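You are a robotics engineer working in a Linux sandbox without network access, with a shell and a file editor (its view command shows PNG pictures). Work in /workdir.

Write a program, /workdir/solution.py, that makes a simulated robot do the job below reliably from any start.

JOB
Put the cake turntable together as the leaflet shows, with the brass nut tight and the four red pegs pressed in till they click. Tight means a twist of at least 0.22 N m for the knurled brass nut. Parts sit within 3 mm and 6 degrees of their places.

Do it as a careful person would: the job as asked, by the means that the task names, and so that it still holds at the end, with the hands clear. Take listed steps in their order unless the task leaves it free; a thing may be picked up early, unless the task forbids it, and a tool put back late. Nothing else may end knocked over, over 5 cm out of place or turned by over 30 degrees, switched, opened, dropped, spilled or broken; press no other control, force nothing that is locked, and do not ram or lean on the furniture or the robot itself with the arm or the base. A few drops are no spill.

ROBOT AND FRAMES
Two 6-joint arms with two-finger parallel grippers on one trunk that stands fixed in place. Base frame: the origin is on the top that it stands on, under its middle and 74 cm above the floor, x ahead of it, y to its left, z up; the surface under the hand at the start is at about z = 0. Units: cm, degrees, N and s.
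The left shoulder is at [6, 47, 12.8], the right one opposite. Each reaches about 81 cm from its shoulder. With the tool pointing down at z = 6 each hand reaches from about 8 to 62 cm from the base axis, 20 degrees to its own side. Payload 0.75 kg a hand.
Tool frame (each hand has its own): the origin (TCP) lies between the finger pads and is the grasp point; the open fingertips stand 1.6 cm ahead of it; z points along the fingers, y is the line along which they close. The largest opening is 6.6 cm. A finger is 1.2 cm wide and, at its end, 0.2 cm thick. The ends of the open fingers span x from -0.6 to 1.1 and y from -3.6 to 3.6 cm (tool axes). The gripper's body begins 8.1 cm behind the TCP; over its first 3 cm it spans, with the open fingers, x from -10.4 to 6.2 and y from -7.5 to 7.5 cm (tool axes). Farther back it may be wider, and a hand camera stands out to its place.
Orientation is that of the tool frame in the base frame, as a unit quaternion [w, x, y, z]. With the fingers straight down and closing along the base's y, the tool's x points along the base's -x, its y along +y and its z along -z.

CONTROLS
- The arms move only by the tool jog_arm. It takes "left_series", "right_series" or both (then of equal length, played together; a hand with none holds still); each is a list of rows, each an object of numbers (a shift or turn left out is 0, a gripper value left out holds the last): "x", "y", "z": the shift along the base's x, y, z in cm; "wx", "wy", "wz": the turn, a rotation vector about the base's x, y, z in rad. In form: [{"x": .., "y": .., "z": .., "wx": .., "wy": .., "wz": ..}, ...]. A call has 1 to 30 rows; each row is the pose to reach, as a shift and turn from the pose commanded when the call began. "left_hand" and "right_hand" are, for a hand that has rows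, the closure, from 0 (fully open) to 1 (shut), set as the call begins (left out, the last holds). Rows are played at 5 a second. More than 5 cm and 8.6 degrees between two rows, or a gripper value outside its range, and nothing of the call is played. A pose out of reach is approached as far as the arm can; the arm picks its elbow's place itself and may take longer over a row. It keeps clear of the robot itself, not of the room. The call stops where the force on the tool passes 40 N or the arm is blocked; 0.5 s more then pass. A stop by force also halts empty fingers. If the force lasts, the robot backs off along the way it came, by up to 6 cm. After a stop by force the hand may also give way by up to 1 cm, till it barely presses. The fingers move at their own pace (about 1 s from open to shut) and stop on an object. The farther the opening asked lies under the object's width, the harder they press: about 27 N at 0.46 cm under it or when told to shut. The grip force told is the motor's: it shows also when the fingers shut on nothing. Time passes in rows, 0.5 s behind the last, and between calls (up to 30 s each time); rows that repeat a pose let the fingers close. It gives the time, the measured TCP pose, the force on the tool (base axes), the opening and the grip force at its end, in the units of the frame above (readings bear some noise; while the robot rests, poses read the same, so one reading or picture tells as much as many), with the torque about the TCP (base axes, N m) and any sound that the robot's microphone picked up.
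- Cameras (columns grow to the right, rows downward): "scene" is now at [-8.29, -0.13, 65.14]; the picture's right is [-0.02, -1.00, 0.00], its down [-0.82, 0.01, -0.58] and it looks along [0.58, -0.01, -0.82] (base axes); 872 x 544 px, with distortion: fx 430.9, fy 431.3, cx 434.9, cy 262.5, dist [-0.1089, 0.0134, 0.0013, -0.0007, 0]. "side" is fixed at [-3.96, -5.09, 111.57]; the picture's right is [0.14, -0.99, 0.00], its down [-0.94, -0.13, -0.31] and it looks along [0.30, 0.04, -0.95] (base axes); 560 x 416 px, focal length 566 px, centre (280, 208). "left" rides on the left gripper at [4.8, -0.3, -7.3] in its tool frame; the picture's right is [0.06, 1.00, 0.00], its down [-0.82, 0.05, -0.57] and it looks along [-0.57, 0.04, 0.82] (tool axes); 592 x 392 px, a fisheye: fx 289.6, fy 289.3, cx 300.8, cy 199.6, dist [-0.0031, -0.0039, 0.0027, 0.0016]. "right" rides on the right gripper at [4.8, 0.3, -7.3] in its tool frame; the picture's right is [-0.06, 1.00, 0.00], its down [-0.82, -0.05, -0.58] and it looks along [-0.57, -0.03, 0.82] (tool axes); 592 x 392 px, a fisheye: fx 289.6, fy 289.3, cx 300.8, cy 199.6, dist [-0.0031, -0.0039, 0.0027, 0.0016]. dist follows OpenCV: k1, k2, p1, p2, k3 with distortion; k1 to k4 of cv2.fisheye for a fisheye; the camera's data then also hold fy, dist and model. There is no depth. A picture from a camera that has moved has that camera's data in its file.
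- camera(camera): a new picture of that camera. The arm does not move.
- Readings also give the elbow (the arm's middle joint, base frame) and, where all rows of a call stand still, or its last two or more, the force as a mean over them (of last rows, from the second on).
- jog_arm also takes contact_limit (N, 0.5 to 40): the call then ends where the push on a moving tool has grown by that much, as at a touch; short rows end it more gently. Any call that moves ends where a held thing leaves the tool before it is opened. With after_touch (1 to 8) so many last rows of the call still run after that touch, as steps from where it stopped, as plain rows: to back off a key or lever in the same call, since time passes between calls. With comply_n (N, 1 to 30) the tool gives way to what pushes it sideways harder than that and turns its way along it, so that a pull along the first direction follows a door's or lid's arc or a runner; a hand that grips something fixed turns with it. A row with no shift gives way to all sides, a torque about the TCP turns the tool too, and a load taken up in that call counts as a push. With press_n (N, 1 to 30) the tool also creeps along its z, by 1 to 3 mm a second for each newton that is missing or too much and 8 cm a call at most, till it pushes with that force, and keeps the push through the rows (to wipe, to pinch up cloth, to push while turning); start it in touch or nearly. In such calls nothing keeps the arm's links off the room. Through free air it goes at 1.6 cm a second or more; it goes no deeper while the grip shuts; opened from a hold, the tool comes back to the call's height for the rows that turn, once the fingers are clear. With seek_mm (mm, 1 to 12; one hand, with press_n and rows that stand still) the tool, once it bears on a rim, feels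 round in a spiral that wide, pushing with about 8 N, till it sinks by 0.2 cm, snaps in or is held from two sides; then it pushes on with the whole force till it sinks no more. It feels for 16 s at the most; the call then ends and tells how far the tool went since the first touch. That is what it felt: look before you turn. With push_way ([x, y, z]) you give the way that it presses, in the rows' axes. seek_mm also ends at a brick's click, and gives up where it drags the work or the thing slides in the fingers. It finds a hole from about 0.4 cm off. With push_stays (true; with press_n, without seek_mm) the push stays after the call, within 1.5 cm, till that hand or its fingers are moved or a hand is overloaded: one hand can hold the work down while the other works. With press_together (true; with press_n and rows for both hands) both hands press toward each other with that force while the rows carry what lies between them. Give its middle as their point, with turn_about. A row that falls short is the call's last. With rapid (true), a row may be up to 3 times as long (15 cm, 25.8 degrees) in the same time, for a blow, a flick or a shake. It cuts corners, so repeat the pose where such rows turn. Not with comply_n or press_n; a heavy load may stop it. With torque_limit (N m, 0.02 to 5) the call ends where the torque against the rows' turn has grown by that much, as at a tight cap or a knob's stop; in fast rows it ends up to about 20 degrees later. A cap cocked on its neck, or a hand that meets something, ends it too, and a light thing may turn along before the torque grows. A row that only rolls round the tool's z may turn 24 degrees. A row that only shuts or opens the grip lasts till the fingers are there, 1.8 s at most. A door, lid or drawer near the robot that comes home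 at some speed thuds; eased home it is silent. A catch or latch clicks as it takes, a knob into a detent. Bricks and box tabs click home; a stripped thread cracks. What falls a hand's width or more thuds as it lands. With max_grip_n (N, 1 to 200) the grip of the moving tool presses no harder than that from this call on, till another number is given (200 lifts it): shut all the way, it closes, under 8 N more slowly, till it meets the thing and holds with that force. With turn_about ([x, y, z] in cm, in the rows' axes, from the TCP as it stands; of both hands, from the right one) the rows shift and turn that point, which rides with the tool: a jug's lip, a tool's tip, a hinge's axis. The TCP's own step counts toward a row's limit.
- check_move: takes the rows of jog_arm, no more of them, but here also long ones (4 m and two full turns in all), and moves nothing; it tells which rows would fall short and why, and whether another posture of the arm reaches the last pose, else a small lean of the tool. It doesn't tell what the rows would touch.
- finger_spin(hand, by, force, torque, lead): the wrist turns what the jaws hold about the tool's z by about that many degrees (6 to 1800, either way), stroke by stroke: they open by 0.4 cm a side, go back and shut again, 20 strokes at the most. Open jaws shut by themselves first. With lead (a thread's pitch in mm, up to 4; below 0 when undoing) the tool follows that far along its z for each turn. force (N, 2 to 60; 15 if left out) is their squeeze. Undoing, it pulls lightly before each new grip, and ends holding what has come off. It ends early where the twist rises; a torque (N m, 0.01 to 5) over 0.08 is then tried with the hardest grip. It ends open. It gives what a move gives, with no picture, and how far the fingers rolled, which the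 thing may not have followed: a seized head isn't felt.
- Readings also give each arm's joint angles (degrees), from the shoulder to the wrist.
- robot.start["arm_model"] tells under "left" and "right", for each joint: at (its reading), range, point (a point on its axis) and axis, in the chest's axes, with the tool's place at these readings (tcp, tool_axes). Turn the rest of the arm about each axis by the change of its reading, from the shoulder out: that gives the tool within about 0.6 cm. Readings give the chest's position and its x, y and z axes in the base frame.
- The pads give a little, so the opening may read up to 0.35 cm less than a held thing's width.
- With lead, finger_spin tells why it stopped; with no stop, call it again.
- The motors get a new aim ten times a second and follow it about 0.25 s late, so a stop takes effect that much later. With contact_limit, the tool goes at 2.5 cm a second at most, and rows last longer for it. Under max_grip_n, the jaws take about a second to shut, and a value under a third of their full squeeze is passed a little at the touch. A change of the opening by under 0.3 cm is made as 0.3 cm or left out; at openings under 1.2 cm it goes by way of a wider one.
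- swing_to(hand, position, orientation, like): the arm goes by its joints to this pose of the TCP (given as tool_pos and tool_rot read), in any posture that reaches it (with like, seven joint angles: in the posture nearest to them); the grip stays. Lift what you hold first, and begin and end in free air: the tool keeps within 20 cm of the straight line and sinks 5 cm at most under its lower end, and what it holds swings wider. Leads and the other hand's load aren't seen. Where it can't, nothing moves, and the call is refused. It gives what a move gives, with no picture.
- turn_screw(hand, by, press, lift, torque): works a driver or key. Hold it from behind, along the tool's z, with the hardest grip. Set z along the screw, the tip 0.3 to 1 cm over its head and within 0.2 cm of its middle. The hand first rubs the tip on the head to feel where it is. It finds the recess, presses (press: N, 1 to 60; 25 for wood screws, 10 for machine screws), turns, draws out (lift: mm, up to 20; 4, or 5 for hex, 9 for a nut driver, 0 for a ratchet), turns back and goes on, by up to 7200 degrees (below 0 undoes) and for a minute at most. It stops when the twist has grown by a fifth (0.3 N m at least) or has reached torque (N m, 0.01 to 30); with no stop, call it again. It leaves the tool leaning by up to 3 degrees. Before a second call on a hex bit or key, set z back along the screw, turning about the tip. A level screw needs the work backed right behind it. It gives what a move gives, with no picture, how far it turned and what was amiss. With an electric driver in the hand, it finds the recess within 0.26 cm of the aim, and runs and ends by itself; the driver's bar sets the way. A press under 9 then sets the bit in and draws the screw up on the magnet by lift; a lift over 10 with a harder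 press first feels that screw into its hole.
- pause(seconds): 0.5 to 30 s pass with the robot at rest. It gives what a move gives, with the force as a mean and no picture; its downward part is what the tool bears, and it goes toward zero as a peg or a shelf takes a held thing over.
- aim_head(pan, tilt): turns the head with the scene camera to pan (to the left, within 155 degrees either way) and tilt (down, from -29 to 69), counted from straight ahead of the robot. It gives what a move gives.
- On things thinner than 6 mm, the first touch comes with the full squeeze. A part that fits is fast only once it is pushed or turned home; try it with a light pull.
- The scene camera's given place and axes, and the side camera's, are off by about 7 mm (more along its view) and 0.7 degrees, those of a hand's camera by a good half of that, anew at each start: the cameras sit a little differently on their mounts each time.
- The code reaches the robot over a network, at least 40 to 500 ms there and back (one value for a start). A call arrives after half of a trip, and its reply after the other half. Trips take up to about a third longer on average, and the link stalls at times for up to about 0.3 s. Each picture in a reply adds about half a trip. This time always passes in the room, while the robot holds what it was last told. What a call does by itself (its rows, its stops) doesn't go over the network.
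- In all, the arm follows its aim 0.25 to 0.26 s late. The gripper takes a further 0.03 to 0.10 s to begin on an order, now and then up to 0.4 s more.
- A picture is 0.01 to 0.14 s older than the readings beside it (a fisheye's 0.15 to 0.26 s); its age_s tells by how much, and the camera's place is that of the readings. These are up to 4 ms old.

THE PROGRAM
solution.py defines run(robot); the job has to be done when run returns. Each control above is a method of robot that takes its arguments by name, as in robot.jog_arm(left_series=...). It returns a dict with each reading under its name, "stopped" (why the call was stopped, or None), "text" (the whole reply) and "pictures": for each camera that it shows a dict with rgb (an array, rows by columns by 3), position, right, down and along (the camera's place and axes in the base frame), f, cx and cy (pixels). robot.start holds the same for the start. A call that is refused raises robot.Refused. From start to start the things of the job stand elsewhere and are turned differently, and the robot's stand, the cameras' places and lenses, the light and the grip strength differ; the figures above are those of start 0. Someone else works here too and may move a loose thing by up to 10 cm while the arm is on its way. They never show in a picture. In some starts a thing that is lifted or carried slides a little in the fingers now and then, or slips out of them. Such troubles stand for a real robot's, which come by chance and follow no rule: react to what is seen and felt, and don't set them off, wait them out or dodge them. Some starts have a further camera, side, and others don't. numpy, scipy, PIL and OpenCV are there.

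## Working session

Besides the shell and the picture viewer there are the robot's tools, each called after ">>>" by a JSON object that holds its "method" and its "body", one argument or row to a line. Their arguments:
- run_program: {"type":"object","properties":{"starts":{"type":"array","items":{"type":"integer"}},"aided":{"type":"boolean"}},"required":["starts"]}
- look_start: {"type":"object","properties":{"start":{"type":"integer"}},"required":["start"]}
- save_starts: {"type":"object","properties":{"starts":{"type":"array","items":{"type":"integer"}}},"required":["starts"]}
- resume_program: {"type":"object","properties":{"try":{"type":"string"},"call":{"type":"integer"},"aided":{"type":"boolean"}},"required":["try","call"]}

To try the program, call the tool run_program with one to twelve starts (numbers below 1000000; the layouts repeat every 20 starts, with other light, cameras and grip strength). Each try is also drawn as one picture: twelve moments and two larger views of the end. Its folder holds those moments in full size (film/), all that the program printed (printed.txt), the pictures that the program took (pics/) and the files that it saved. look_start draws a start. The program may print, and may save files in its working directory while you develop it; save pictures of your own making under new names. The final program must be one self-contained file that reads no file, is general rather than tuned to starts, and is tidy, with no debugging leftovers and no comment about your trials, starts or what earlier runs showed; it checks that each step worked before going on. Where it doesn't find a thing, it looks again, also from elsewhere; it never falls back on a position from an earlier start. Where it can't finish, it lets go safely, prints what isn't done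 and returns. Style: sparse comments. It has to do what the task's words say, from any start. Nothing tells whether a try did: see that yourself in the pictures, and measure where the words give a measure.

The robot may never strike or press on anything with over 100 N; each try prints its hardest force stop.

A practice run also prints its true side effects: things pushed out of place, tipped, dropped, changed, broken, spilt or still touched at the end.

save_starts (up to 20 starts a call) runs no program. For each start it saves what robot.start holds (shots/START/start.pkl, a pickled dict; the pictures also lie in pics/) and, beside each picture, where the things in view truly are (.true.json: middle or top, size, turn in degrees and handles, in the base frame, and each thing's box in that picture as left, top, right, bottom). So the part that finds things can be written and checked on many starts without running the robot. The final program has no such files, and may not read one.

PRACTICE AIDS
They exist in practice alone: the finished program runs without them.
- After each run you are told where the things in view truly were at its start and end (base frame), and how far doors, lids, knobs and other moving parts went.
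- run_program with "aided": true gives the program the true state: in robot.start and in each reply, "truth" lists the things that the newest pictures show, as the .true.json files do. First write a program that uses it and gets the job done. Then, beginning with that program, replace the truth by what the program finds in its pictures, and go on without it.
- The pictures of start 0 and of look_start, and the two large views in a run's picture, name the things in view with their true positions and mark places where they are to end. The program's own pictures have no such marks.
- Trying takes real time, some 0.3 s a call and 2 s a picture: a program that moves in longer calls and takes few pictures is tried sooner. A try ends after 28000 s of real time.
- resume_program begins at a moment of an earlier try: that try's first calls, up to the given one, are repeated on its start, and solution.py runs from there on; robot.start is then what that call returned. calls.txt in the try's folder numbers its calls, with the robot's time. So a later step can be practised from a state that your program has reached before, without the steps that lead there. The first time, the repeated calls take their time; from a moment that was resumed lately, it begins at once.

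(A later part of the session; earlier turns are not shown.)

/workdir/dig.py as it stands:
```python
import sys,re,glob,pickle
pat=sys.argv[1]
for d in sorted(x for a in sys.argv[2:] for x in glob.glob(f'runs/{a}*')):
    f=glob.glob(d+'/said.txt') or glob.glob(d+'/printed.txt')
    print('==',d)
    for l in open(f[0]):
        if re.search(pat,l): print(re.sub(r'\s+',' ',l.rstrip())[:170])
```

>>> {"method": "run_program", "body": {
  "starts": [40,41,42,43,45,46,48,49,50,51,55,57],
  "aided": true
}}

```text
start 40: the program ran to its end; ended at 712 s after 493 calls; force stops 0; side effects: none; picture: runs/025_start40/film.png
truly, at the start (base frame, cm): turntable base middle [39.5, -2.4, 5.7], turned -84.0 degrees; roller middle [24.0, -4.0, 3.5], turned 0.0 degrees; roller middle [24.1, -8.7, 3.5], turned 0.0 degrees; roller middle [24.1, -13.4, 3.5], turned 0.0 degrees; roller middle [24.1, -18.1, 3.5], turned 0.0 degrees; roller middle [24.2, -22.8, 3.5], turned 0.0 degrees; roller middle [24.2, -27.5, 3.5], turned 0.0 degrees; roller middle [24.2, -32.2, 3.5], turned 0.0 degrees; roller middle [24.3, -36.9, 3.5], turned 0.0 degrees; roller cover middle [41.6, -26.8, 2.1], turned -80.0 degrees; steel spindle middle [23.1, 17.8, 3.7], turned -90.0 degrees; turntable platter middle [40.1, 33.2, 2.7], turned -90.0 degrees; knurled brass nut middle [24.3, 8.5, 2.0], turned -90.0 degrees; stop peg middle [22.9, 36.2, 3.4], turned -90.0 degrees; stop peg middle [23.0, 31.6, 3.4], turned -90.0 degrees; stop peg middle [23.0, 27.0, 3.4], turned -90.0 degrees
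truly, at the end (base frame, cm): turntable base middle [36.3, 2.3, 5.7], turned -84.0 degrees; roller middle [35.5, 9.6, 7.1], turned 96.0 degrees; roller middle [40.9, 7.9, 7.1], turned 51.0 degrees; roller middle [43.5, 3.0, 7.1], turned 6.0 degrees; roller middle [30.6, 6.8, 7.1], turned -39.0 degrees; roller middle [41.9, -2.3, 7.1], turned -40.0 degrees; roller middle [29.1, 1.5, 7.1], turned 6.0 degrees; roller middle [37.0, -5.1, 7.1], turned -84.0 degrees; roller middle [31.7, -3.3, 7.1], turned 51.0 degrees; roller cover middle [36.3, 2.3, 8.1], turned -39.0 degrees; steel spindle middle [36.2, 2.3, 9.3], turned -97.0 degrees; turntable platter middle [36.3, 2.2, 9.9], turned -85.0 degrees; knurled brass nut middle [36.3, 2.3, 9.4], turned -104.0 degrees; stop peg middle [40.5, 7.2, 11.6], turned -86.0 degrees; stop peg middle [31.2, 6.4, 11.6], turned -103.0 degrees; stop peg middle [32.0, -2.9, 11.6], turned -107.0 degrees
[413] TROUBLE the peg did not go in
[427] TROUBLE the peg did not go in

start 41: the program ran to its end; ended at 872 s after 460 calls; force stops 0; side effects: none; picture: runs/025_start41/film.png
truly, at the start (base frame, cm): turntable base middle [40.3, 2.6, 5.7], turned -90.0 degrees; roller middle [23.1, -4.4, 3.5], turned 0.0 degrees; roller middle [23.1, -9.1, 3.5], turned 0.0 degrees; roller middle [23.1, -13.8, 3.5], turned 0.0 degrees; roller middle [23.1, -18.5, 3.5], turned 0.0 degrees; roller middle [23.0, -23.2, 3.5], turned 0.0 degrees; roller middle [23.0, -27.9, 3.5], turned 0.0 degrees; roller middle [23.0, -32.6, 3.5], turned 0.0 degrees; roller middle [23.0, -37.3, 3.5], turned 0.0 degrees; roller cover middle [40.4, -27.4, 2.1], turned -80.0 degrees; steel spindle middle [22.4, 17.4, 3.7], turned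 -90.0 degrees; turntable platter middle [39.6, 32.6, 2.7], turned -90.0 degrees; knurled brass nut middle [23.5, 8.1, 2.0], turned -90.0 degrees; stop peg middle [22.4, 35.8, 3.4], turned -90.0 degrees; stop peg middle [22.4, 31.2, 3.4], turned -90.0 degrees; stop peg middle [22.4, 26.6, 3.4], turned -90.0 degrees
truly, at the end (base frame, cm): turntable base middle [38.9, 5.5, 5.7], turned -79.0 degrees; roller middle [46.1, 6.8, 7.1], turned 11.0 degrees; roller middle [37.6, 12.7, 7.1], turned 101.0 degrees; roller middle [43.1, 11.6, 7.1], turned 56.0 degrees; roller middle [32.8, 9.6, 7.1], turned -34.0 degrees; roller middle [44.9, 1.4, 7.1], turned -34.0 degrees; roller middle [31.7, 4.2, 7.1], turned 11.0 degrees; roller middle [40.3, -1.7, 7.1], turned -79.0 degrees; roller middle [34.8, -0.6, 7.1], turned 56.0 degrees; roller cover middle [39.0, 5.6, 8.1], turned -35.0 degrees; steel spindle middle [38.9, 5.5, 9.3], turned -93.0 degrees; turntable platter middle [39.0, 5.5, 9.9], turned -76.0 degrees; knurled brass nut middle [38.9, 5.5, 9.4], turned -116.0 degrees; stop peg middle [42.4, 11.2, 11.6], turned -82.0 degrees; stop peg middle [33.4, 8.9, 11.6], turned -96.0 degrees; stop peg middle [35.6, -0.1, 11.6], turned -97.0 degrees

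start 42: the program ran to its end; ended at 728 s after 496 calls; force stops 0; side effects: none; picture: runs/025_start42/film.png
truly, at the start (base frame, cm): turntable base middle [40.5, 2.7, 5.7], turned -89.0 degrees; roller middle [23.4, -4.6, 3.5], turned 1.0 degrees; roller middle [23.4, -9.3, 3.5], turned 1.0 degrees; roller middle [23.5, -14.0, 3.5], turned 1.0 degrees; roller middle [23.6, -18.7, 3.5], turned 1.0 degrees; roller middle [23.6, -23.4, 3.5], turned 1.0 degrees; roller middle [23.7, -28.1, 3.5], turned 1.0 degrees; roller middle [23.7, -32.8, 3.5], turned 1.0 degrees; roller middle [23.8, -37.5, 3.5], turned 1.0 degrees; roller cover middle [41.1, -27.3, 2.1], turned -79.0 degrees; steel spindle middle [22.3, 17.3, 3.7], turned -89.0 degrees; turntable platter middle [39.3, 32.7, 2.7], turned -89.0 degrees; knurled brass nut middle [23.6, 8.0, 2.0], turned -89.0 degrees; stop peg middle [22.1, 35.6, 3.4], turned -89.0 degrees; stop peg middle [22.1, 31.0, 3.4], turned -89.0 degrees; stop peg middle [22.2, 26.4, 3.4], turned -89.0 degrees
truly, at the end (base frame, cm): turntable base middle [39.2, 5.4, 5.7], turned -81.0 degrees; roller middle [46.3, 6.6, 7.1], turned 9.0 degrees; roller middle [37.9, 12.6, 7.1], turned 99.0 degrees; roller middle [43.4, 11.3, 7.1], turned 54.0 degrees; roller middle [33.3, 9.6, 7.1], turned -35.0 degrees; roller middle [45.1, 1.1, 7.1], turned -36.0 degrees; roller middle [31.9, 4.2, 7.1], turned 9.0 degrees; roller middle [40.3, -1.9, 7.1], turned -81.0 degrees; roller middle [34.8, -0.6, 7.1], turned 54.0 degrees; roller cover middle [39.1, 5.4, 8.1], turned -36.0 degrees; steel spindle middle [39.2, 5.4, 9.3], turned -86.0 degrees; turntable platter middle [39.1, 5.3, 9.9], turned -83.0 degrees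; knurled brass nut middle [39.2, 5.4, 9.4], turned -114.0 degrees; stop peg middle [43.1, 10.5, 11.6], turned -85.0 degrees; stop peg middle [33.9, 9.4, 11.6], turned -100.0 degrees; stop peg middle [35.0, 0.1, 11.6], turned -105.0 degrees
[453] TROUBLE the peg did not go in

start 43: the program ran to its end; ended at 684 s after 522 calls; force stops 0; side effects: none; picture: runs/025_start43/film.png
truly, at the start (base frame, cm): turntable base middle [37.2, 3.0, 5.7], turned -90.0 degrees; roller middle [20.0, -4.0, 3.5], turned 0.0 degrees; roller middle [20.0, -8.7, 3.5], turned 0.0 degrees; roller middle [20.0, -13.4, 3.5], turned 0.0 degrees; roller middle [20.0, -18.1, 3.5], turned 0.0 degrees; roller middle [20.0, -22.8, 3.5], turned 0.0 degrees; roller middle [20.0, -27.5, 3.5], turned 0.0 degrees; roller middle [20.0, -32.2, 3.5], turned 0.0 degrees; roller middle [20.0, -36.9, 3.5], turned 0.0 degrees; roller cover middle [37.4, -27.0, 2.1], turned -80.0 degrees; steel spindle middle [19.2, 17.8, 3.7], turned -90.0 degrees; turntable platter middle [36.4, 33.0, 2.7], turned -90.0 degrees; knurled brass nut middle [20.4, 8.5, 2.0], turned -90.0 degrees; stop peg middle [19.2, 36.2, 3.4], turned -90.0 degrees; stop peg middle [19.2, 31.6, 3.4], turned -90.0 degrees; stop peg middle [19.2, 27.0, 3.4], turned -90.0 degrees
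truly, at the end (base frame, cm): turntable base middle [37.2, 3.0, 5.7], turned -90.0 degrees; roller middle [37.2, 10.3, 7.1], turned 90.0 degrees; roller middle [42.3, 8.1, 7.1], turned 44.0 degrees; roller middle [44.4, 3.0, 7.1], turned -1.0 degrees; roller middle [32.0, 8.3, 7.1], turned -45.0 degrees; roller middle [42.2, -2.1, 7.1], turned -45.0 degrees; roller middle [29.9, 3.1, 7.1], turned 0.0 degrees; roller middle [37.1, -4.3, 7.1], turned -90.0 degrees; roller middle [32.0, -2.1, 7.1], turned 45.0 degrees; roller cover middle [37.2, 3.0, 8.1], turned -47.0 degrees; steel spindle middle [37.2, 3.1, 9.3], turned -89.0 degrees; turntable platter middle [37.1, 3.2, 9.9], turned -92.0 degrees; knurled brass nut middle [37.2, 3.0, 9.4], turned -101.0 degrees; stop peg middle [41.9, 7.7, 11.6], turned -77.0 degrees; stop peg middle [32.6, 8.0, 11.6], turned -90.0 degrees; stop peg middle [32.2, -1.3, 11.7], turned -93.0 degrees
[400] TROUBLE the peg did not go in
[416] TROUBLE the peg did not go in

start 45: the program ran to its end; ended at 366 s after 215 calls; force stops 0; side effects: none; picture: runs/025_start45/film.png
truly, at the start (base frame, cm): turntable base middle [42.2, 3.0, 5.7], turned -90.0 degrees; roller middle [25.0, -4.0, 3.5], turned 0.0 degrees; roller middle [25.0, -8.7, 3.5], turned 0.0 degrees; roller middle [25.0, -13.4, 3.5], turned 0.0 degrees; roller middle [25.0, -18.1, 3.5], turned 0.0 degrees; roller middle [25.0, -22.8, 3.5], turned 0.0 degrees; roller middle [25.0, -27.5, 3.5], turned 0.0 degrees; roller middle [25.0, -32.2, 3.5], turned 0.0 degrees; roller middle [25.0, -36.9, 3.5], turned 0.0 degrees; roller cover middle [42.4, -27.0, 2.1], turned -80.0 degrees; steel spindle middle [24.2, 17.8, 3.7], turned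 -90.0 degrees; turntable platter middle [41.4, 33.0, 2.7], turned -90.0 degrees; knurled brass nut middle [25.4, 8.5, 2.0], turned -90.0 degrees; stop peg middle [24.2, 36.2, 3.4], turned -90.0 degrees; stop peg middle [24.2, 31.6, 3.4], turned -90.0 degrees; stop peg middle [24.2, 27.0, 3.4], turned -90.0 degrees
truly, at the end (base frame, cm): turntable base middle [40.5, 5.8, 5.7], turned -80.0 degrees; roller middle [47.8, 7.1, 7.1], turned 10.0 degrees; roller middle [39.2, 13.1, 7.1], turned 100.0 degrees; roller middle [44.7, 11.7, 7.1], turned 55.0 degrees; roller middle [34.5, 10.1, 7.1], turned -35.0 degrees; roller middle [46.4, 1.6, 7.1], turned -35.0 degrees; roller middle [33.2, 4.5, 7.1], turned 10.0 degrees; roller middle [41.8, -1.4, 7.1], turned -80.0 degrees; roller middle [36.2, -0.2, 7.1], turned 55.0 degrees; roller cover middle [42.6, -26.6, 2.1], turned -80.0 degrees; steel spindle middle [24.2, 17.8, 3.7], turned -90.0 degrees; turntable platter middle [41.4, 33.0, 2.7], turned -90.0 degrees; knurled brass nut middle [25.4, 8.5, 2.0], turned -90.0 degrees; stop peg middle [24.2, 36.2, 3.4], turned -90.0 degrees; stop peg middle [24.2, 31.6, 3.4], turned -90.0 degrees; stop peg middle [24.2, 27.0, 3.4], turned -90.0 degrees
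[211] TROUBLE the right arm was stopped on its way
[212] LOST cover 0.0
^^^^^^^^^^^^^^^^^^^^^^^^^^^^^^^^^^^^^^^^^^^^^^^^^^^^^^^^^^^^^^^^^^^^^^^^^^^^^^^^^^^^^^^
  File "solution.py", line 783, in travel
    raise Failed(f'the {self.side} arm was stopped on its way')
<run_path>.Failed: the right arm was stopped on its way

start 46: the program ran to its end; ended at 799 s after 454 calls; force stops 0; side effects: none; picture: runs/025_start46/film.png
truly, at the start (base frame, cm): turntable base middle [37.2, 3.0, 5.7], turned -90.0 degrees; roller middle [20.0, -4.0, 3.5], turned 0.0 degrees; roller middle [20.0, -8.7, 3.5], turned 0.0 degrees; roller middle [20.0, -13.4, 3.5], turned 0.0 degrees; roller middle [20.0, -18.1, 3.5], turned 0.0 degrees; roller middle [20.0, -22.8, 3.5], turned 0.0 degrees; roller middle [20.0, -27.5, 3.5], turned 0.0 degrees; roller middle [20.0, -32.2, 3.5], turned 0.0 degrees; roller middle [20.0, -36.9, 3.5], turned 0.0 degrees; roller cover middle [37.4, -27.0, 2.1], turned -80.0 degrees; steel spindle middle [19.2, 17.8, 3.7], turned -90.0 degrees; turntable platter middle [36.4, 33.0, 2.7], turned -90.0 degrees; knurled brass nut middle [20.4, 8.5, 2.0], turned -90.0 degrees; stop peg middle [19.2, 36.2, 3.4], turned -90.0 degrees; stop peg middle [19.2, 31.6, 3.4], turned -90.0 degrees; stop peg middle [19.2, 27.0, 3.4], turned -90.0 degrees
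truly, at the end (base frame, cm): turntable base middle [37.2, 2.9, 5.7], turned -90.0 degrees; roller middle [37.3, 10.2, 7.1], turned 90.0 degrees; roller middle [42.5, 8.1, 7.1], turned 45.0 degrees; roller middle [44.5, 2.9, 7.1], turned 0.0 degrees; roller middle [32.2, 8.1, 7.1], turned -45.0 degrees; roller middle [42.4, -2.3, 7.1], turned -45.0 degrees; roller middle [29.9, 3.0, 7.1], turned 0.0 degrees; roller middle [37.2, -4.4, 7.1], turned -90.0 degrees; roller middle [32.0, -2.2, 7.1], turned 45.0 degrees; roller cover middle [37.2, 2.9, 8.1], turned -47.0 degrees; steel spindle middle [37.3, 3.0, 9.3], turned -92.0 degrees; turntable platter middle [37.4, 2.9, 9.9], turned -86.0 degrees; knurled brass nut middle [37.2, 2.9, 9.4], turned -101.0 degrees; stop peg middle [41.7, 7.9, 11.6], turned -76.0 degrees; stop peg middle [32.4, 7.2, 11.6], turned -88.0 degrees; stop peg middle [33.0, -2.0, 11.6], turned -96.0 degrees

start 48: the program ran to its end; ended at 726 s after 479 calls; force stops 0; side effects: none; picture: runs/025_start48/film.png
truly, at the start (base frame, cm): turntable base middle [38.8, 7.2, 5.7], turned -86.0 degrees; roller middle [22.7, -5.0, 3.5], turned -1.0 degrees; roller middle [22.6, -9.7, 3.5], turned -1.0 degrees; roller middle [22.5, -14.4, 3.5], turned -1.0 degrees; roller middle [22.4, -19.1, 3.5], turned -1.0 degrees; roller middle [22.2, -23.8, 3.5], turned -1.0 degrees; roller middle [22.1, -28.5, 3.5], turned -1.0 degrees; roller middle [22.0, -33.2, 3.5], turned -1.0 degrees; roller middle [21.9, -37.9, 3.5], turned -1.0 degrees; roller cover middle [39.5, -28.4, 2.1], turned -81.0 degrees; steel spindle middle [22.4, 16.8, 3.7], turned -91.0 degrees; turntable platter middle [40.0, 31.6, 2.7], turned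 -91.0 degrees; knurled brass nut middle [23.4, 7.5, 2.0], turned -91.0 degrees; stop peg middle [22.9, 35.2, 3.4], turned -91.0 degrees; stop peg middle [22.8, 30.6, 3.4], turned -91.0 degrees; stop peg middle [22.7, 26.0, 3.4], turned -91.0 degrees
truly, at the end (base frame, cm): turntable base middle [38.8, 7.2, 5.7], turned -86.0 degrees; roller middle [46.1, 7.6, 7.1], turned 4.0 degrees; roller middle [38.4, 14.5, 7.1], turned 94.0 degrees; roller middle [43.6, 12.7, 7.1], turned 49.0 degrees; roller middle [33.4, 12.0, 7.1], turned -41.0 degrees; roller middle [44.3, 2.3, 7.1], turned -41.0 degrees; roller middle [31.4, 6.7, 7.1], turned 4.0 degrees; roller middle [39.3, -0.2, 7.1], turned -87.0 degrees; roller middle [33.9, 1.7, 7.1], turned 48.0 degrees; roller cover middle [38.8, 7.3, 8.1], turned -42.0 degrees; steel spindle middle [38.8, 7.2, 9.3], turned -92.0 degrees; turntable platter middle [38.9, 7.1, 9.9], turned -89.0 degrees; knurled brass nut middle [38.8, 7.2, 9.4], turned -132.0 degrees; stop peg middle [43.5, 11.9, 11.6], turned -86.0 degrees; stop peg middle [34.2, 11.7, 11.6], turned -95.0 degrees; stop peg middle [34.3, 2.4, 11.6], turned -103.0 degrees

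start 49: the program ran to its end; ended at 814 s after 462 calls; force stops 2, the hardest at 40 N; side effects: tt spindle is still touched; picture: runs/025_start49/film.png
truly, at the start (base frame, cm): turntable base middle [41.8, -2.9, 5.7], turned -90.0 degrees; roller middle [24.6, -9.8, 3.5], turned 0.0 degrees; roller middle [24.6, -14.5, 3.5], turned 0.0 degrees; roller middle [24.5, -19.2, 3.5], turned 0.0 degrees; roller middle [24.5, -23.9, 3.5], turned 0.0 degrees; roller middle [24.5, -28.6, 3.5], turned 0.0 degrees; roller middle [24.4, -33.3, 3.5], turned 0.0 degrees; roller middle [24.4, -38.0, 3.5], turned 0.0 degrees; roller middle [24.4, -42.7, 3.5], turned 0.0 degrees; roller cover middle [41.8, -32.9, 2.1], turned -80.0 degrees; steel spindle middle [23.9, 12.1, 3.7], turned -90.0 degrees; turntable platter middle [41.2, 27.1, 2.7], turned -90.0 degrees; knurled brass nut middle [25.1, 2.7, 2.0], turned -90.0 degrees; stop peg middle [24.1, 30.5, 3.4], turned -90.0 degrees; stop peg middle [24.0, 25.9, 3.4], turned -90.0 degrees; stop peg middle [24.0, 21.3, 3.4], turned -90.0 degrees
truly, at the end (base frame, cm): turntable base middle [38.0, 3.8, 5.7], turned -83.0 degrees; roller middle [45.2, 4.7, 7.1], turned 8.0 degrees; roller middle [37.2, 11.1, 7.1], turned 97.0 degrees; roller middle [42.5, 9.4, 7.1], turned 52.0 degrees; roller middle [32.3, 8.3, 7.1], turned -38.0 degrees; roller middle [43.7, -0.7, 7.1], turned -38.0 degrees; roller middle [30.7, 2.9, 7.1], turned 7.0 degrees; roller middle [38.9, -3.4, 7.1], turned -83.0 degrees; roller middle [33.5, -2.0, 7.1], turned 50.0 degrees; roller cover middle [38.1, 3.8, 8.1], turned -39.0 degrees; steel spindle middle [29.3, 44.8, 21.7], turned -29.0 degrees; turntable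 platter middle [41.2, 27.2, 2.7], turned -90.0 degrees; knurled brass nut middle [36.6, -0.8, 8.3], turned -7.0 degrees; stop peg middle [24.0, 30.5, 3.4], turned -90.0 degrees; stop peg middle [24.0, 25.9, 3.4], turned -90.0 degrees; stop peg middle [24.0, 21.3, 3.4], turned -90.0 degrees
[437] TROUBLE the cover is not to be seen
[442] TROUBLE the cover is not to be seen
[447] TROUBLE the cover is not to be seen
[452] TROUBLE the cover is not to be seen
[457] TROUBLE the cover is not to be seen
[462] TROUBLE the cover is not to be seen
   ~~~~~~~~~~^^^^^^^^^^^
  File "solution.py", line 1188, in sight
    self.survey(name)
    ~~~~~~~~~~~^^^^^^
  File "solution.py", line 983, in survey
    raise Failed(f'the {name} is not to be seen')
<run_path>.Failed: the cover is not to be seen

start 50: the program ran to its end; ended at 841 s after 611 calls; force stops 0; side effects: none; picture: runs/025_start50/film.png
truly, at the start (base frame, cm): turntable base middle [42.2, 3.0, 5.7], turned -90.0 degrees; roller middle [25.0, -4.0, 3.5], turned 0.0 degrees; roller middle [25.0, -8.7, 3.5], turned 0.0 degrees; roller middle [25.0, -13.4, 3.5], turned 0.0 degrees; roller middle [25.0, -18.1, 3.5], turned 0.0 degrees; roller middle [25.0, -22.8, 3.5], turned 0.0 degrees; roller middle [25.0, -27.5, 3.5], turned 0.0 degrees; roller middle [25.0, -32.2, 3.5], turned 0.0 degrees; roller middle [25.0, -36.9, 3.5], turned 0.0 degrees; roller cover middle [42.4, -27.0, 2.1], turned -80.0 degrees; steel spindle middle [24.2, 17.8, 3.7], turned -90.0 degrees; turntable platter middle [41.4, 33.0, 2.7], turned -90.0 degrees; knurled brass nut middle [25.4, 8.5, 2.0], turned -90.0 degrees; stop peg middle [24.2, 36.2, 3.4], turned -90.0 degrees; stop peg middle [24.2, 31.6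, 3.4], turned -90.0 degrees; stop peg middle [24.2, 27.0, 3.4], turned -90.0 degrees
truly, at the end (base frame, cm): turntable base middle [40.2, 6.5, 5.7], turned -78.0 degrees; roller middle [47.5, 7.9, 7.1], turned 12.0 degrees; roller middle [38.7, 13.5, 7.1], turned 102.0 degrees; roller middle [44.2, 12.5, 7.1], turned 57.0 degrees; roller middle [34.2, 10.4, 7.1], turned -33.0 degrees; roller middle [46.4, 2.4, 7.1], turned -33.0 degrees; roller middle [33.1, 5.0, 7.1], turned 12.0 degrees; roller middle [41.7, -0.8, 7.1], turned -79.0 degrees; roller middle [36.2, 0.4, 7.1], turned 57.0 degrees; roller cover middle [40.2, 6.4, 8.1], turned -34.0 degrees; steel spindle middle [40.2, 6.5, 9.3], turned -97.0 degrees; turntable platter middle [40.3, 6.4, 9.9], turned -71.0 degrees; knurled brass nut middle [40.2, 6.5, 9.4], turned -120.0 degrees; stop peg middle [43.1, 12.4, 11.7], turned -75.0 degrees; stop peg middle [34.3, 9.3, 11.6], turned -92.0 degrees; stop peg middle [37.4, 0.5, 11.6], turned -99.0 degrees
[457] TROUBLE the peg did not go in
[473] TROUBLE the peg did not go in
[487] TROUBLE the peg did not go in
[503] TROUBLE the peg did not go in
[519] TROUBLE the peg did not go in
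[591] TROUBLE the peg did not go in

start 51: the program ran to its end; ended at 401 s after 254 calls; force stops 0; side effects: none; picture: runs/025_start51/film.png
truly, at the start (base frame, cm): turntable base middle [42.4, 0.3, 5.7], turned -90.0 degrees; roller middle [25.0, -4.0, 3.5], turned 0.0 degrees; roller middle [25.0, -8.7, 3.5], turned 0.0 degrees; roller middle [25.0, -13.4, 3.5], turned 0.0 degrees; roller middle [25.0, -18.1, 3.5], turned 0.0 degrees; roller middle [25.0, -22.8, 3.5], turned 0.0 degrees; roller middle [25.0, -27.5, 3.5], turned 0.0 degrees; roller middle [25.0, -32.2, 3.5], turned 0.0 degrees; roller middle [25.0, -36.9, 3.5], turned 0.0 degrees; roller cover middle [42.4, -27.0, 2.1], turned -80.0 degrees; steel spindle middle [24.2, 17.8, 3.7], turned -90.0 degrees; turntable platter middle [41.4, 33.0, 2.7], turned -90.0 degrees; knurled brass nut middle [25.4, 8.5, 2.0], turned -90.0 degrees; stop peg middle [24.2, 36.2, 3.4], turned -90.0 degrees; stop peg middle [24.2, 31.6, 3.4], turned -90.0 degrees; stop peg middle [24.2, 27.0, 3.4], turned -90.0 degrees
truly, at the end (base frame, cm): turntable base middle [39.2, 4.8, 5.7], turned -83.0 degrees; roller middle [46.4, 5.5, 7.1], turned 7.0 degrees; roller middle [38.4, 12.1, 7.1], turned 97.0 degrees; roller middle [43.7, 10.4, 7.1], turned 52.0 degrees; roller middle [33.5, 9.3, 7.1], turned -38.0 degrees; roller middle [45.0, 0.2, 7.1], turned -38.0 degrees; roller middle [32.0, 4.0, 7.1], turned 6.0 degrees; roller middle [40.1, -2.6, 7.1], turned -84.0 degrees; roller middle [34.6, -1.0, 7.1], turned 51.0 degrees; roller cover middle [39.2, 4.7, 8.1], turned -39.0 degrees; steel spindle middle [24.2, 17.8, 3.7], turned -90.0 degrees; turntable platter middle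 [41.4, 33.0, 2.7], turned -90.0 degrees; knurled brass nut middle [25.4, 8.4, 2.0], turned -89.0 degrees; stop peg middle [24.2, 36.2, 3.4], turned -90.0 degrees; stop peg middle [24.2, 31.6, 3.4], turned -90.0 degrees; stop peg middle [24.2, 27.0, 3.4], turned -90.0 degrees
[251] TROUBLE the left arm was stopped on its way
[252] LOST nut 0.0
1196, in aim
    arm.travel(above, self.clear + 1)
    ~~~~~~~~~~^^^^^^^^^^^^^^^^^^^^^^^
  File "solution.py", line 783, in travel
    raise Failed(f'the {self.side} arm was stopped on its way')
<run_path>.Failed: the left arm was stopped on its way

start 55: the program ran to its end; ended at 345 s after 224 calls; force stops 0; side effects: none; picture: runs/025_start55/film.png
truly, at the start (base frame, cm): turntable base middle [40.7, 1.4, 5.7], turned -92.0 degrees; roller middle [23.2, -4.9, 3.5], turned -2.0 degrees; roller middle [23.1, -9.6, 3.5], turned -2.0 degrees; roller middle [22.9, -14.3, 3.5], turned -2.0 degrees; roller middle [22.7, -19.0, 3.5], turned -2.0 degrees; roller middle [22.5, -23.7, 3.5], turned -2.0 degrees; roller middle [22.3, -28.4, 3.5], turned -2.0 degrees; roller middle [22.1, -33.1, 3.5], turned -2.0 degrees; roller middle [22.0, -37.8, 3.5], turned -2.0 degrees; roller cover middle [39.7, -28.6, 2.1], turned -82.0 degrees; steel spindle middle [23.3, 16.9, 3.7], turned -92.0 degrees; turntable platter middle [41.1, 31.4, 2.7], turned -92.0 degrees; knurled brass nut middle [24.1, 7.6, 2.0], turned -92.0 degrees; stop peg middle [24.0, 35.3, 3.4], turned -92.0 degrees; stop peg middle [23.8, 30.7, 3.4], turned -92.0 degrees; stop peg middle [23.7, 26.1, 3.4], turned -92.0 degrees
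truly, at the end (base frame, cm): turntable base middle [39.3, 4.5, 5.7], turned -82.0 degrees; roller middle [46.4, 5.5, 7.1], turned 9.0 degrees; roller middle [38.2, 11.8, 7.1], turned 99.0 degrees; roller middle [43.7, 10.4, 7.1], turned 54.0 degrees; roller middle [33.5, 8.8, 7.1], turned -37.0 degrees; roller middle [45.1, 0.2, 7.1], turned -36.0 degrees; roller middle [32.0, 3.5, 7.1], turned 8.0 degrees; roller middle [40.4, -2.7, 7.1], turned -81.0 degrees; roller middle [34.9, -1.4, 7.1], turned 53.0 degrees; roller cover middle [39.9, -28.3, 2.1], turned -84.0 degrees; steel spindle middle [23.3, 16.9, 3.7], turned -92.0 degrees; turntable platter middle [41.1, 31.4, 2.7], turned -92.0 degrees; knurled brass nut middle [24.1, 7.6, 2.0], turned -92.0 degrees; stop peg middle [24.0, 35.3, 3.4], turned -92.0 degrees; stop peg middle [23.8, 30.7, 3.4], turned -92.0 degrees; stop peg middle [23.7, 26.1, 3.4], turned -92.0 degrees
[220] TROUBLE the right arm was stopped on its way
[221] LOST cover 0.0
^^^^^^^^^^^^^^^^^^^^^^^^^^^^^^^^^^^^^^^^^^^^^^^^^^^^^^^^^^^^^^^^^^^^^^^^^^^^^^^^^^^^^^^
  File "solution.py", line 783, in travel
    raise Failed(f'the {self.side} arm was stopped on its way')
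<run_path>.Failed: the right arm was stopped on its way

start 57: the program ran to its end; ended at 737 s after 567 calls; force stops 0; side effects: none; picture: runs/025_start57/film.png
truly, at the start (base frame, cm): turntable base middle [37.2, 3.0, 5.7], turned -90.0 degrees; roller middle [20.0, -4.0, 3.5], turned 0.0 degrees; roller middle [20.0, -8.7, 3.5], turned 0.0 degrees; roller middle [20.0, -13.4, 3.5], turned 0.0 degrees; roller middle [20.0, -18.1, 3.5], turned 0.0 degrees; roller middle [20.0, -22.8, 3.5], turned 0.0 degrees; roller middle [20.0, -27.5, 3.5], turned 0.0 degrees; roller middle [20.0, -32.2, 3.5], turned 0.0 degrees; roller middle [20.0, -36.9, 3.5], turned 0.0 degrees; roller cover middle [37.4, -27.0, 2.1], turned -80.0 degrees; steel spindle middle [19.2, 17.8, 3.7], turned -90.0 degrees; turntable platter middle [36.4, 33.0, 2.7], turned -90.0 degrees; knurled brass nut middle [20.4, 8.5, 2.0], turned -90.0 degrees; stop peg middle [19.2, 36.2, 3.4], turned -90.0 degrees; stop peg middle [19.2, 31.6, 3.4], turned -90.0 degrees; stop peg middle [19.2, 27.0, 3.4], turned -90.0 degrees
truly, at the end (base frame, cm): turntable base middle [37.2, 3.0, 5.7], turned -90.0 degrees; roller middle [37.2, 10.3, 7.1], turned 90.0 degrees; roller middle [42.4, 8.2, 7.1], turned 45.0 degrees; roller middle [44.6, 3.0, 7.1], turned 0.0 degrees; roller middle [32.1, 8.1, 7.1], turned -45.0 degrees; roller middle [42.4, -2.2, 7.1], turned -45.0 degrees; roller middle [29.9, 3.1, 7.1], turned 0.0 degrees; roller middle [37.2, -4.4, 7.1], turned -90.0 degrees; roller middle [32.0, -2.2, 7.1], turned 45.0 degrees; roller cover middle [37.1, 3.0, 8.1], turned -46.0 degrees; steel spindle middle [39.3, -1.0, 8.3], turned -144.0 degrees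; turntable platter middle [37.7, 3.2, 9.9], turned -82.0 degrees; knurled brass nut middle [37.2, 3.0, 9.4], turned -83.0 degrees; stop peg middle [41.7, 8.5, 11.6], turned -71.0 degrees; stop peg middle [32.4, 7.2, 11.7], turned -87.0 degrees; stop peg middle [33.7, -2.0, 11.6], turned -94.0 degrees
[408] TROUBLE the platter did not go in
[437] TROUBLE the platter did not go in
```

```bash
cd /workdir && for s in 45 51 55; do python3 dig.py '.' 025_start$s | grep -B7 -m1 LOST | cut -c1-200; done
```

```text
[204 344s] right cover [ 42.49 -26.19 1.68] rv[ 0. 0. 10.6] 165 0.92 [ 0. -0.2 -0. 2.4 -0.8 -1.3]
[205 346s] miss [ 0.01 -0.07 -0.06 0.02 -0.09 -0.37]
[206 346s] right cover [ 42.49 -26.16 1.69] rv[-0. 0. 10.6] 159 0.91 [ 0. -0.1 -0.1 2.4 -0.8 -1.3]
[208 350s] width cover 5.13 [0.34 0. 0.36] rv[ 1.7 -155.1 -0.4]
[210 354s] left base [40.77 5.88 7.4 ] rv[0. 0. 9.8] 282 0.8 [ 0. 0.1 -0.5 0.9 0.4 -0.1]
 # 211 jog_arm ['stopped in row 6 (right hand): the held thing left the tool']
[211 357s] TROUBLE the right arm was stopped on its way
[212 359s] LOST cover 0.0
[245 385s] miss [-0.02 -0.21 0.03 -0.19 -0.06 0.33]
[246 385s] left nut [26.31 9.17 2.61] rv[-0.1 0. 0.2] 100 0.79 [ 0. 0.1 -0.2 4.4 -0.2 -2.3]
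[247 388s] miss [ 0.05 -0.01 0.04 -0.14 0.14 -0.42]
[248 388s] left nut [26.28 9.19 2.59] rv[-0. -0. 0.2] 98 0.7 [ 0. 0.1 -0.2 4.4 -0.2 -2.3]
[250 392s] width nut 4.39 [-0.28 0. -1. ] rv[ -25.2 -178.2 -0.3]
 # 251 jog_arm ['stopped in row 1 (left hand): the held thing left the tool']
[251 393s] TROUBLE the left arm was stopped on its way
[252 395s] LOST nut 0.0
[212 323s] right cover [ 39.95 -29.43 1.68] rv[0.1 0.1 6.9] 175 0.91 [-0. -0.3 0.3 -3.4 0.1 1. ]
[213 325s] miss [-0.12 -0.09 0.01 0.2 0.08 -0.17]
[215 326s] right cover [ 40.02 -29.41 1.69] rv[0.1 0. 6.9] 167 0.84 [-0. -0.2 0.2 -3.5 0.2 1. ]
[217 330s] width cover 5.11 [0.32 0. 0.25] rv[ 5.7 -154.8 -1.2]
[219 334s] left base [40.32 5.31 7.41] rv[0. 0.1 9.9] 283 0.85 [ 0. -0.1 -0. 3.5 -0.3 -1.2]
 # 220 jog_arm ['stopped in row 8 (right hand): the held thing left the tool']
[220 337s] TROUBLE the right arm was stopped on its way
[221 339s] LOST cover 0.0
```

```bash
cd /workdir && python3 dig.py '.' 025_start49 | sed -n '/===== fit_nut/,/===== fit_spindle/p' | cut -c1-170 | grep -v 'miss' | head -80
```

```text
[269 440s] ===== fit_nut
[271 444s] left nut [25.03 2.7 2.64] rv[ 0.1 0. -0. ] 102 0.72 [ 0. -0.1 -0. 0.9 0.1 -1.5]
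[273 447s] left nut [25.22 2.78 2.53] rv[-0. 0.1 0.1] 101 0.63 [ 0. -0.3 0. 1.1 0. -1.7]
[281 457s] left nut [25.25 2.78 2.55] rv[-0. 0.1 0.1] 99 0.64 [ 0. -0.4 0.1 1.2 0. -1.8]
[283 462s] width nut 4.49 [-0.17 0. -1.09] rv[ -10.2 -179.3 0.6]
[285 466s] held [0. 0. 0. 0. 0. 0.] 87 0.69 4.46
[285 466s] left cover [37.97 3.75 7.67] rv[ 0.1 -0.3 8. ] 121 0.85 [ 0. -0.4 0.3 0.5 0.3 -1.6]
[285 466s] to go [-0.09 -0.01 -3.24]
[289 473s] settled [ 0.02 -0.03 -1.72]
[290 473s] held [0. 0. 0. 0. 0. 0.] 87 0.72 4.46
[290 473s] left cover [37.96 3.81 7.65] rv[-0.1 -0.1 8. ] 117 0.83 [ 0. -0.5 0.3 0.5 0.4 -1.5]
[290 473s] to go [ 0.06 0.01 -1.8 ]
[294 479s] settled [ 0.21 -0.02 -1.42]
[295 481s] nut sunk 1.05
[296 485s] stroke 159.35 4.32 0.03 [-0.8 -0.4 2.8]
[299 491s] left cover [37.92 3.88 7.64] rv[-0.2 -0.2 6.9] 117 0.83 [ 0. -0.5 0.4 0.5 0.5 -1.4]
[299 491s] nut [ 0.56 -0.88 2.98] 75 0.47 [([38.7, 2.7, 10.0], 71.0, 24)] [([38.1, 3.7, 5.7], -83.0, 0)]
[307 509s] stroke 318.21 4.33 0.04 [ 11.1 -15.5 5.2]
[310 515s] left cover [37.86 3.86 7.66] rv[-0.1 0. 6.9] 106 0.89 [ 0. -0.5 0.4 0.5 0.6 -1.5]
[310 515s] nut [ 0.88 -0.62 2.98] 74 0.43 [([39.1, 2.8, 10.0], 111.0, 25)] [([38.1, 3.7, 5.7], -83.0, 0)]
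[318 533s] stroke 319.34 4.38 0.01 [ 10.9 -15.2 5.8]
[321 540s] left cover [37.99 3.81 7.67] rv[0.1 0.4 7. ] 137 0.78 [ 0. -0.5 0.3 0.6 0.5 -1.4]
[321 540s] nut [ 1.45 -1.24 2.5 ] 78 0.42 [([39.7, 2.2, 9.5], 160.0, 41)] [([38.1, 3.7, 5.7], -83.0, 0)]
 # 328 jog_arm ['stopped in row 10 (left hand): the torque grew by the amount asked']
[329 555s] tighten -134.36 0.07
[330 556s] tighten -132.43 0.06
[331 557s] tighten -129.6 -0.01
[332 559s] tighten -126.74 0.06
[333 560s] tighten -124.58 0.07
[334 561s] tighten -122.17 0.08
[335 562s] tighten -119.74 0.04
[336 564s] tighten -117.32 0.03
[336 564s] stroke 41.57 4.37 0.03 [-0.2 -1.6 1. ]
[339 567s] left cover [37.92 3.85 7.68] rv[-0.3 0.1 6.8] 136 0.8 [ 0. -0.5 0.4 0.7 0.5 -1.4]
[339 567s] nut [ 0.87 -2.26 2.84] 70 0.43 [([38.9, 1.4, 9.5], 113.0, 38)] [([38.1, 3.7, 5.7], -83.0, 0)]
 # 346 jog_arm ['stopped in row 12 (left hand): the torque grew by the amount asked']
[347 582s] tighten -54.08 0.04
[348 584s] tighten -51.26 0.01
[349 585s] tighten -48.46 0.0
[350 586s] tighten -45.92 0.02
[351 588s] tighten -43.22 0.04
[352 589s] tighten -40.91 0.02
[353 590s] tighten -38.49 0.09
[354 592s] tighten -36.48 0.05
[354 592s] stroke 124.6 4.3 0.05 [ 3.2 -6.7 7.7]
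[357 596s] left cover [38.03 4.02 7.66] rv[-0.2 0. 7.6] 131 0.81 [ 0. -0.6 0.4 0.8 0.6 -1.5]
[357 596s] nut [ 0.24 -1.61 3.41] 53 0.25 [([36.7, -0.9, 8.3], -7.0, 0)] [([38.1, 3.7, 5.7], -83.0, 0)]
[365 615s] stroke 317.8 0.0 0.04 [ 13.1 -19.7 2.4]
[368 621s] left cover [38. 3.95 7.66] rv[ 0. -0.1 7.2] 113 0.88 [ 0. -0.6 0.4 0.7 0.6 -1.5]
[368 621s] nut [-0.02 -1.07 3.32] 72 0.24 [([36.7, -0.9, 8.3], -7.0, 0)] [([38.1, 3.7, 5.7], -83.0, 0)]
[374 637s] stroke 318.86 0.0 -0.03 [ 5. -7.8 0.3]
[377 644s] left cover [37.96 4.01 7.68] rv[-0. -0.1 7.2] 109 0.86 [ 0. -0.6 0.4 0.7 0.7 -1.5]
[377 644s] nut [-0.06 -0.72 2.87] 73 0.22 [([36.7, -0.9, 8.3], -7.0, 0)] [([38.1, 3.7, 5.7], -83.0, 0)]
 # 383 jog_arm ['stopped in row 2 (left hand): the torque grew by the amount asked']
[384 655s] tighten -154.32 -0.03
[385 656s] tighten -151.69 0.0
[386 658s] tighten -149.28 0.05
[387 659s] tighten -146.98 0.1
[388 660s] tighten -145.03 0.09
[389 661s] tighten -143.66 0.2
 # 390 jog_arm ['stopped in row 2 (left hand): the held thing left the tool']
[390 663s] tighten -140.77 0.0
[391 664s] tighten -138.2 0.0
[391 664s] stroke 21.08 0.0 0.0 [ 6. -8. 2.2]
[394 669s] left cover [37.87 4.08 7.67] rv[-0. -0.1 7.2] 112 0.88 [ 0. -0.6 0.4 0.7 0.7 -1.5]
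[394 669s] nut [ 0.22 -0.41 2.56] 72 0.21 [([36.6, -0.8, 8.3], -7.0, 0)] [([38.1, 3.8, 5.7], -83.0, 0)]
 # 401 jog_arm ['stopped in row 8 (left hand): the torque grew by the amount asked']
[402 683s] tighten -137.93 0.4
[403 684s] tighten -137.93 0.45
[403 684s] stroke 20.14 2.11 0.45 [-9.1 9.7 0.1]
[405 686s] left cover [37.86 4.16 7.68] rv[-0.2 0.1 7.2] 112 0.82 [ 0. -0.6 0.5 0.7 0.7 -1.5]
[405 686s] nut [-0.1 -0.15 2.09] 73 0.29 [([36.6, -0.8, 8.3], -7.0, 0)] [([38.0, 3.8, 5.7], -83.0, 0)]
 # 412 jog_arm ['stopped in row 5 (left hand): the torque grew by the amount asked']
[413 699s] tighten -126.16 0.38
[414 700s] tighten -126.16 0.48
[414 700s] stroke 8.55 2.58 0.48 [-5.8 8. -0.8]
[416 702s] left cover [37.86 4.18 7.68] rv[-0. 0. 7.5] 107 0.83 [ 0. -0.6 0.5 0.8 0.7 -1.5]
[416 702s] nut [0.06 0.17 1.63] 73 0.34 [([36.6, -0.8, 8.3], -7.0, 0)] [([38.0, 3.8, 5.7], -83.0, 0)]
[419 708s] ===== fit_spindle
```

```bash
cd /workdir && python3 dig.py '.' 025_start57 | sed -n '/===== fit_spindle/,/===== fit_peg/p' | cut -c1-170 | grep -v 'miss\|left stand\|left platter' | head -70
```

```text
[313 428s] ===== fit_spindle
[321 438s] width spindle 1.05 [-0.27 0. -0.84] rv[ -79.5 -146.2 10.9]
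[323 441s] held [0. 0. 0. 0. 0. 0.] 60 0.77 1.05
[323 441s] left cover [37.62 2.45 7.72] rv[ 0.1 0.2 -0.2] 182 0.79 [ 0. 0.6 -1.2 -0.5 -0.2 -1.9]
[323 441s] to go [ 0.01 -0.01 -2.1 ]
[328 448s] settled [-0.13 0. -2.77]
[329 448s] held [0. 0. 0. 0. 0. 0.] 76 0.82 1.05
[329 448s] left cover [37.2 2.42 7.68] rv[ 0.2 -0.2 -0.9] 156 0.84 [ 0. 0.5 -1.3 -1. -0.4 -1.3]
[329 448s] to go [-0.09 -0.42 -2.59]
[333 452s] settled [ 0.03 0.02 -2.87]
[334 452s] held [0. 0. 0. 0. 0. 0.] 76 0.82 1.05
[334 452s] left cover [37.33 2.71 7.67] rv[-0.3 0.3 -0.6] 164 0.82 [ 0. 0.5 -1.2 -0.7 -0.3 -1.7]
[334 452s] to go [ 0.43 -0.56 -2.14]
[338 458s] settled [-0.02 -0.02 -2.25]
[339 458s] held [0. 0. 0. 0. 0. 0.] 76 0.68 1.05
[339 458s] left cover [37.11 3.01 7.61] rv[-0.3 -0.2 -1.1] 174 0.76 [ 0. 0.3 -0.8 -0.6 -0.1 -1.6]
[339 458s] to go [ 0.3 -0.66 -2.64]
[343 462s] settled [ 0.03 0. -2.61]
[344 462s] held [ 0.21 0.01 0.03 0.57 -0.58 0.01] 76 0.78 1.05
[344 462s] left cover [37.03 3.13 7.65] rv[-0.2 -0.1 -1.2] 168 0.76 [ 0. 0.2 -0.7 -0.7 -0. -1.5]
[344 462s] to go [ 0.1 -0.12 -2.54]
[348 467s] settled [ 0.03 -0.11 -2.38]
[349 469s] insert 2.43 1.12 [ 0.11 -0.13 -1.12] [ 9.9 -14.7 2.9]
[350 470s] inserted [ 0.1 -0.15 -0.82] [-8.1 11.7 -4. ]
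[354 474s] left cover [37.3 3.07 7.7 ] rv[-0.1 0.4 -1. ] 216 0.76 [ 0. 0.2 -0.7 -0.4 -0.1 -1.3]
[354 474s] sits [-0.19 0.06 -0.01 -0.01 0.04 0. ] 29 0.52
[356 476s] left cover [37.42 3.06 7.71] rv[-0. 0.3 -1.1] 218 0.78 [ 0. 0.2 -0.7 -0.3 -0.2 -1.1]
[356 476s] sits [-0.03 0.01 -0. 0.05 -0.04 -0. ] 29 0.62
[356 476s] [([38.1, 1.3, 10.6], -153.0, 90)] [([37.2, 3.0, 5.7], -90.0, 0)]
[356 476s] ===== fit_platter
[359 484s] right cover [38.5 2.01 7.75] rv[-0.3 0.2 -2.9] 315 0.78 [-0. 0.3 -0.5 -5.4 1.4 -1.9]
[359 484s] heading -85 2.5 -2.17
[369 505s] width platter 0.78 [-0. -0.73 8.43] rv[-81.9 -3.9 -4.4]
[371 509s] watched [ 0.12 -0.2 10.25 -2.97 -0.69 -0.57] 112 0.6 0.78 [([37.4, 3.0, 16.6], -90.0, 4)]
[373 512s] watched [-0.04 0.37 5.87 0.15 0.72 0.95] 143 0.76 0.78 [([37.3, 3.6, 12.2], -89.0, 1)]
[376 514s] watched [ 0.22 0.07 5. 0.36 -0.04 2.53] 151 0.75 0.78 [([37.5, 3.3, 11.4], -88.0, 1)]
[379 516s] watched [-0.12 0.02 4.97 -0.09 0.21 2.24] 151 0.77 0.78 [([37.2, 3.2, 11.4], -89.0, 1)]
[382 519s] watched [-0.01 0.01 5.02 -0.26 0.24 2.31] 149 0.79 0.78 [([37.3, 3.2, 11.4], -88.0, 1)]
[385 521s] watched [-0.04 -0.02 5.1 -0.98 0.1 2.39] 148 0.79 0.78 [([37.3, 3.2, 11.5], -88.0, 2)]
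[388 523s] watched [ 0.05 -0.01 5.11 -1.14 -0.13 2.53] 149 0.75 0.78 [([37.4, 3.2, 11.5], -88.0, 2)]
[392 528s] watched [-0.08 0.06 4.22 -1.18 0.01 2.57] 153 0.81 0.78 [([37.2, 3.3, 10.6], -88.0, 2)]
[394 529s] watched [ 0.04 0.08 4.2 -2.58 -0.04 2.48] 154 0.75 0.78 [([37.3, 3.3, 10.6], -88.0, 3)]
[396 531s] watched [ 0.11 0.09 4.19 -2.68 -0.43 2.76] 155 0.75 0.78 [([37.4, 3.3, 10.6], -88.0, 3)]
[398 532s] watched [ 0.32 0.13 4.18 -2.64 -0.64 3.01] 153 0.8 0.78 [([37.6, 3.3, 10.6], -87.0, 3)]
[400 534s] watched [ 0.24 0.14 4.18 -2.87 -0.28 3.16] 154 0.79 0.78 [([37.5, 3.3, 10.6], -88.0, 4)]
[402 535s] watched [-0.1 0.05 4.18 -2.93 -0.8 2.52] 154 0.73 0.78 [([37.2, 3.2, 10.6], -88.0, 4)]
[404 536s] watched [ 0.05 -0.04 4.2 -2.85 -0.66 2.9 ] 154 0.82 0.78 [([37.4, 3.1, 10.6], -88.0, 4)]
[406 538s] watched [ 0.2 -0.05 4.22 -2.88 -0. 3.17] 156 0.71 0.78 [([37.5, 3.2, 10.6], -87.0, 4)]
[408 541s] TROUBLE the platter did not go in
[409 542s] ===== fit_platter
[411 544s] watched [ 1.65 1.5 10.2 -0.13 -1.68 1.05] 112 0.75 0.78 [([37.8, 3.3, 17.3], -89.0, 2)]
[413 547s] watched [-1.41 -1.13 6.63 -0.8 1.72 0.19] 145 0.67 0.78 [([35.7, 1.8, 13.0], -90.0, 2)]
[416 549s] watched [-0.01 -0.35 5.35 -0.4 -0.61 0.83] 148 0.76 0.78 [([37.3, 2.9, 11.7], -90.0, 1)]
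[419 552s] watched [0.07 0.06 5.05 0.16 0.05 0.52] 148 0.76 0.78 [([37.4, 3.3, 11.4], -90.0, 1)]
[421 554s] watched [-0.01 -0. 4.26 -0.68 -0.65 0.05] 155 0.73 0.78 [([37.3, 3.2, 10.7], -90.0, 2)]
[423 556s] watched [ 0.02 -0.05 4.29 -1.08 -0.56 -0.35] 153 0.7 0.78 [([37.3, 3.2, 10.6], -91.0, 2)]
[425 557s] watched [ 0.1 -0. 4.23 -2.15 -0.24 -0.2 ] 153 0.78 0.78 [([37.4, 3.2, 10.6], -91.0, 3)]
[427 559s] watched [-0.34 0.04 4.21 -1.88 -1.05 -0.84] 152 0.77 0.78 [([37.0, 3.2, 10.6], -92.0, 3)]
[429 560s] watched [ 0.04 0.12 4.21 -2.26 -0.99 -0.17] 150 0.84 0.78 [([37.3, 3.3, 10.6], -91.0, 3)]
[431 562s] watched [ 0.21 -0.09 4.21 -2.77 -0.66 -0.72] 150 0.79 0.78 [([37.5, 3.1, 10.6], -91.0, 4)]
[433 564s] watched [ 0.23 -0.09 4.21 -2.73 -0.6 -0.7 ] 150 0.77 0.78 [([37.5, 3.1, 10.6], -91.0, 4)]
[435 565s] watched [ 0.25 -0.1 4.19 -3.3 -0.49 -0.35] 153 0.73 0.78 [([37.5, 3.1, 10.6], -91.0, 4)]
[437 568s] TROUBLE the platter did not go in
[438 570s] ===== fit_platter
[440 571s] watched [ 0.77 0.61 10.32 0.06 -1.62 -0.36] 113 0.59 0.78 [([37.2, 2.9, 17.2], -90.0, 1)]
[442 574s] watched [-0.75 -0.59 6.46 -0.96 1.11 -0.75] 143 0.76 0.78 [([36.4, 2.5, 12.8], -89.0, 2)]
[445 576s] watched [-0.25 -0.22 4.97 0.73 -0.21 3.96] 156 0.79 0.78 [([37.0, 3.1, 11.3], -86.0, 0)]
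[448 578s] watched [ 0.1 -0.08 5.15 -0.05 -0.04 0.95] 149 0.74 0.78 [([37.4, 3.2, 11.5], -90.0, 1)]
[450 580s] watched [0.08 0.07 5.08 0.01 0.09 0.69] 145 0.81 0.78 [([37.3, 3.4, 11.5], -90.0, 1)]
[452 582s] watched [-0.05 0.16 4. 0.02 -0.35 0.16] 156 0.8 0.78 [([37.2, 3.4, 10.4], -90.0, 1)]
```

```bash
cd /workdir && cat mont.py; ls runs/025_start49/v02[6-9]* runs/025_start57/v03[1-5]*
```

```text
import sys,numpy as np,cv2
def mont(files,cols,scale=1.0,out='m.png',crop=None):
    ims=[]
    for f in files:
        im=cv2.imread(f) if isinstance(f,str) else f
        if im is None: continue
        if crop: im=im[crop[1]:crop[3],crop[0]:crop[2]]
        im=cv2.resize(im,None,fx=scale,fy=scale,interpolation=cv2.INTER_AREA if scale<1 else cv2.INTER_CUBIC)
        if isinstance(f,str): cv2.putText(im,f[-28:],(3,14),0,0.45,(0,255,0),1)
        ims.append(im)
    h=max(i.shape[0] for i in ims);w=max(i.shape[1] for i in ims)
    rows=(len(ims)+cols-1)//cols
    M=np.zeros((rows*h,cols*w,3),np.uint8)
    for k,i in enumerate(ims): M[k//cols*h:k//cols*h+i.shape[0],k%cols*w:k%cols*w+i.shape[1]]=i
    cv2.imwrite(out,M)
if __name__=='__main__':
    mont(sys.argv[4:],int(sys.argv[2]),float(sys.argv[3]),sys.argv[1])
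runs/025_start49/v0261_watched.jpg
runs/025_start49/v0264_sits.jpg
runs/025_start49/v0269_sits.jpg
runs/025_start49/v0271_nut.jpg
runs/025_start49/v0273_nut.jpg
runs/025_start49/v0281_nut.jpg
runs/025_start49/v0285_cover.jpg
runs/025_start49/v0285_held.jpg
runs/025_start49/v0290_cover.jpg
runs/025_start49/v0290_held.jpg
runs/025_start49/v0299_cover.jpg
runs/025_start49/v0299_nuttop.jpg
runs/025_start57/v0310_cover.jpg
runs/025_start57/v0310_nuttop.jpg
runs/025_start57/v0315_stand.jpg
runs/025_start57/v0317_stand.jpg
runs/025_start57/v0319_stand.jpg
runs/025_start57/v0323_cover.jpg
runs/025_start57/v0323_held.jpg
runs/025_start57/v0329_cover.jpg
runs/025_start57/v0329_held.jpg
runs/025_start57/v0334_cover.jpg
runs/025_start57/v0334_held.jpg
runs/025_start57/v0339_cover.jpg
runs/025_start57/v0339_held.jpg
runs/025_start57/v0344_cover.jpg
runs/025_start57/v0344_held.jpg
runs/025_start57/v0354_cover.jpg
runs/025_start57/v0354_sits.jpg
runs/025_start57/v0356_cover.jpg
runs/025_start57/v0356_sits.jpg
runs/025_start57/v0359_cover.jpg
```

```bash
cd /workdir && r=runs/025_start49; python3 mont.py m1.png 2 0.8 $r/v0281_nut.jpg $r/v0285_held.jpg $r/v0290_held.jpg $r/v0290_cover.jpg; r=runs/025_start57; python3 mont.py m2.png 3 0.55 $r/v0319_stand.jpg $r/v0323_held.jpg $r/v0329_held.jpg $r/v0329_cover.jpg $r/v0334_held.jpg $r/v0339_cover.jpg $r/v0344_held.jpg $r/v0344_cover.jpg $r/v0356_sits.jpg
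```

```text
(no output)
```

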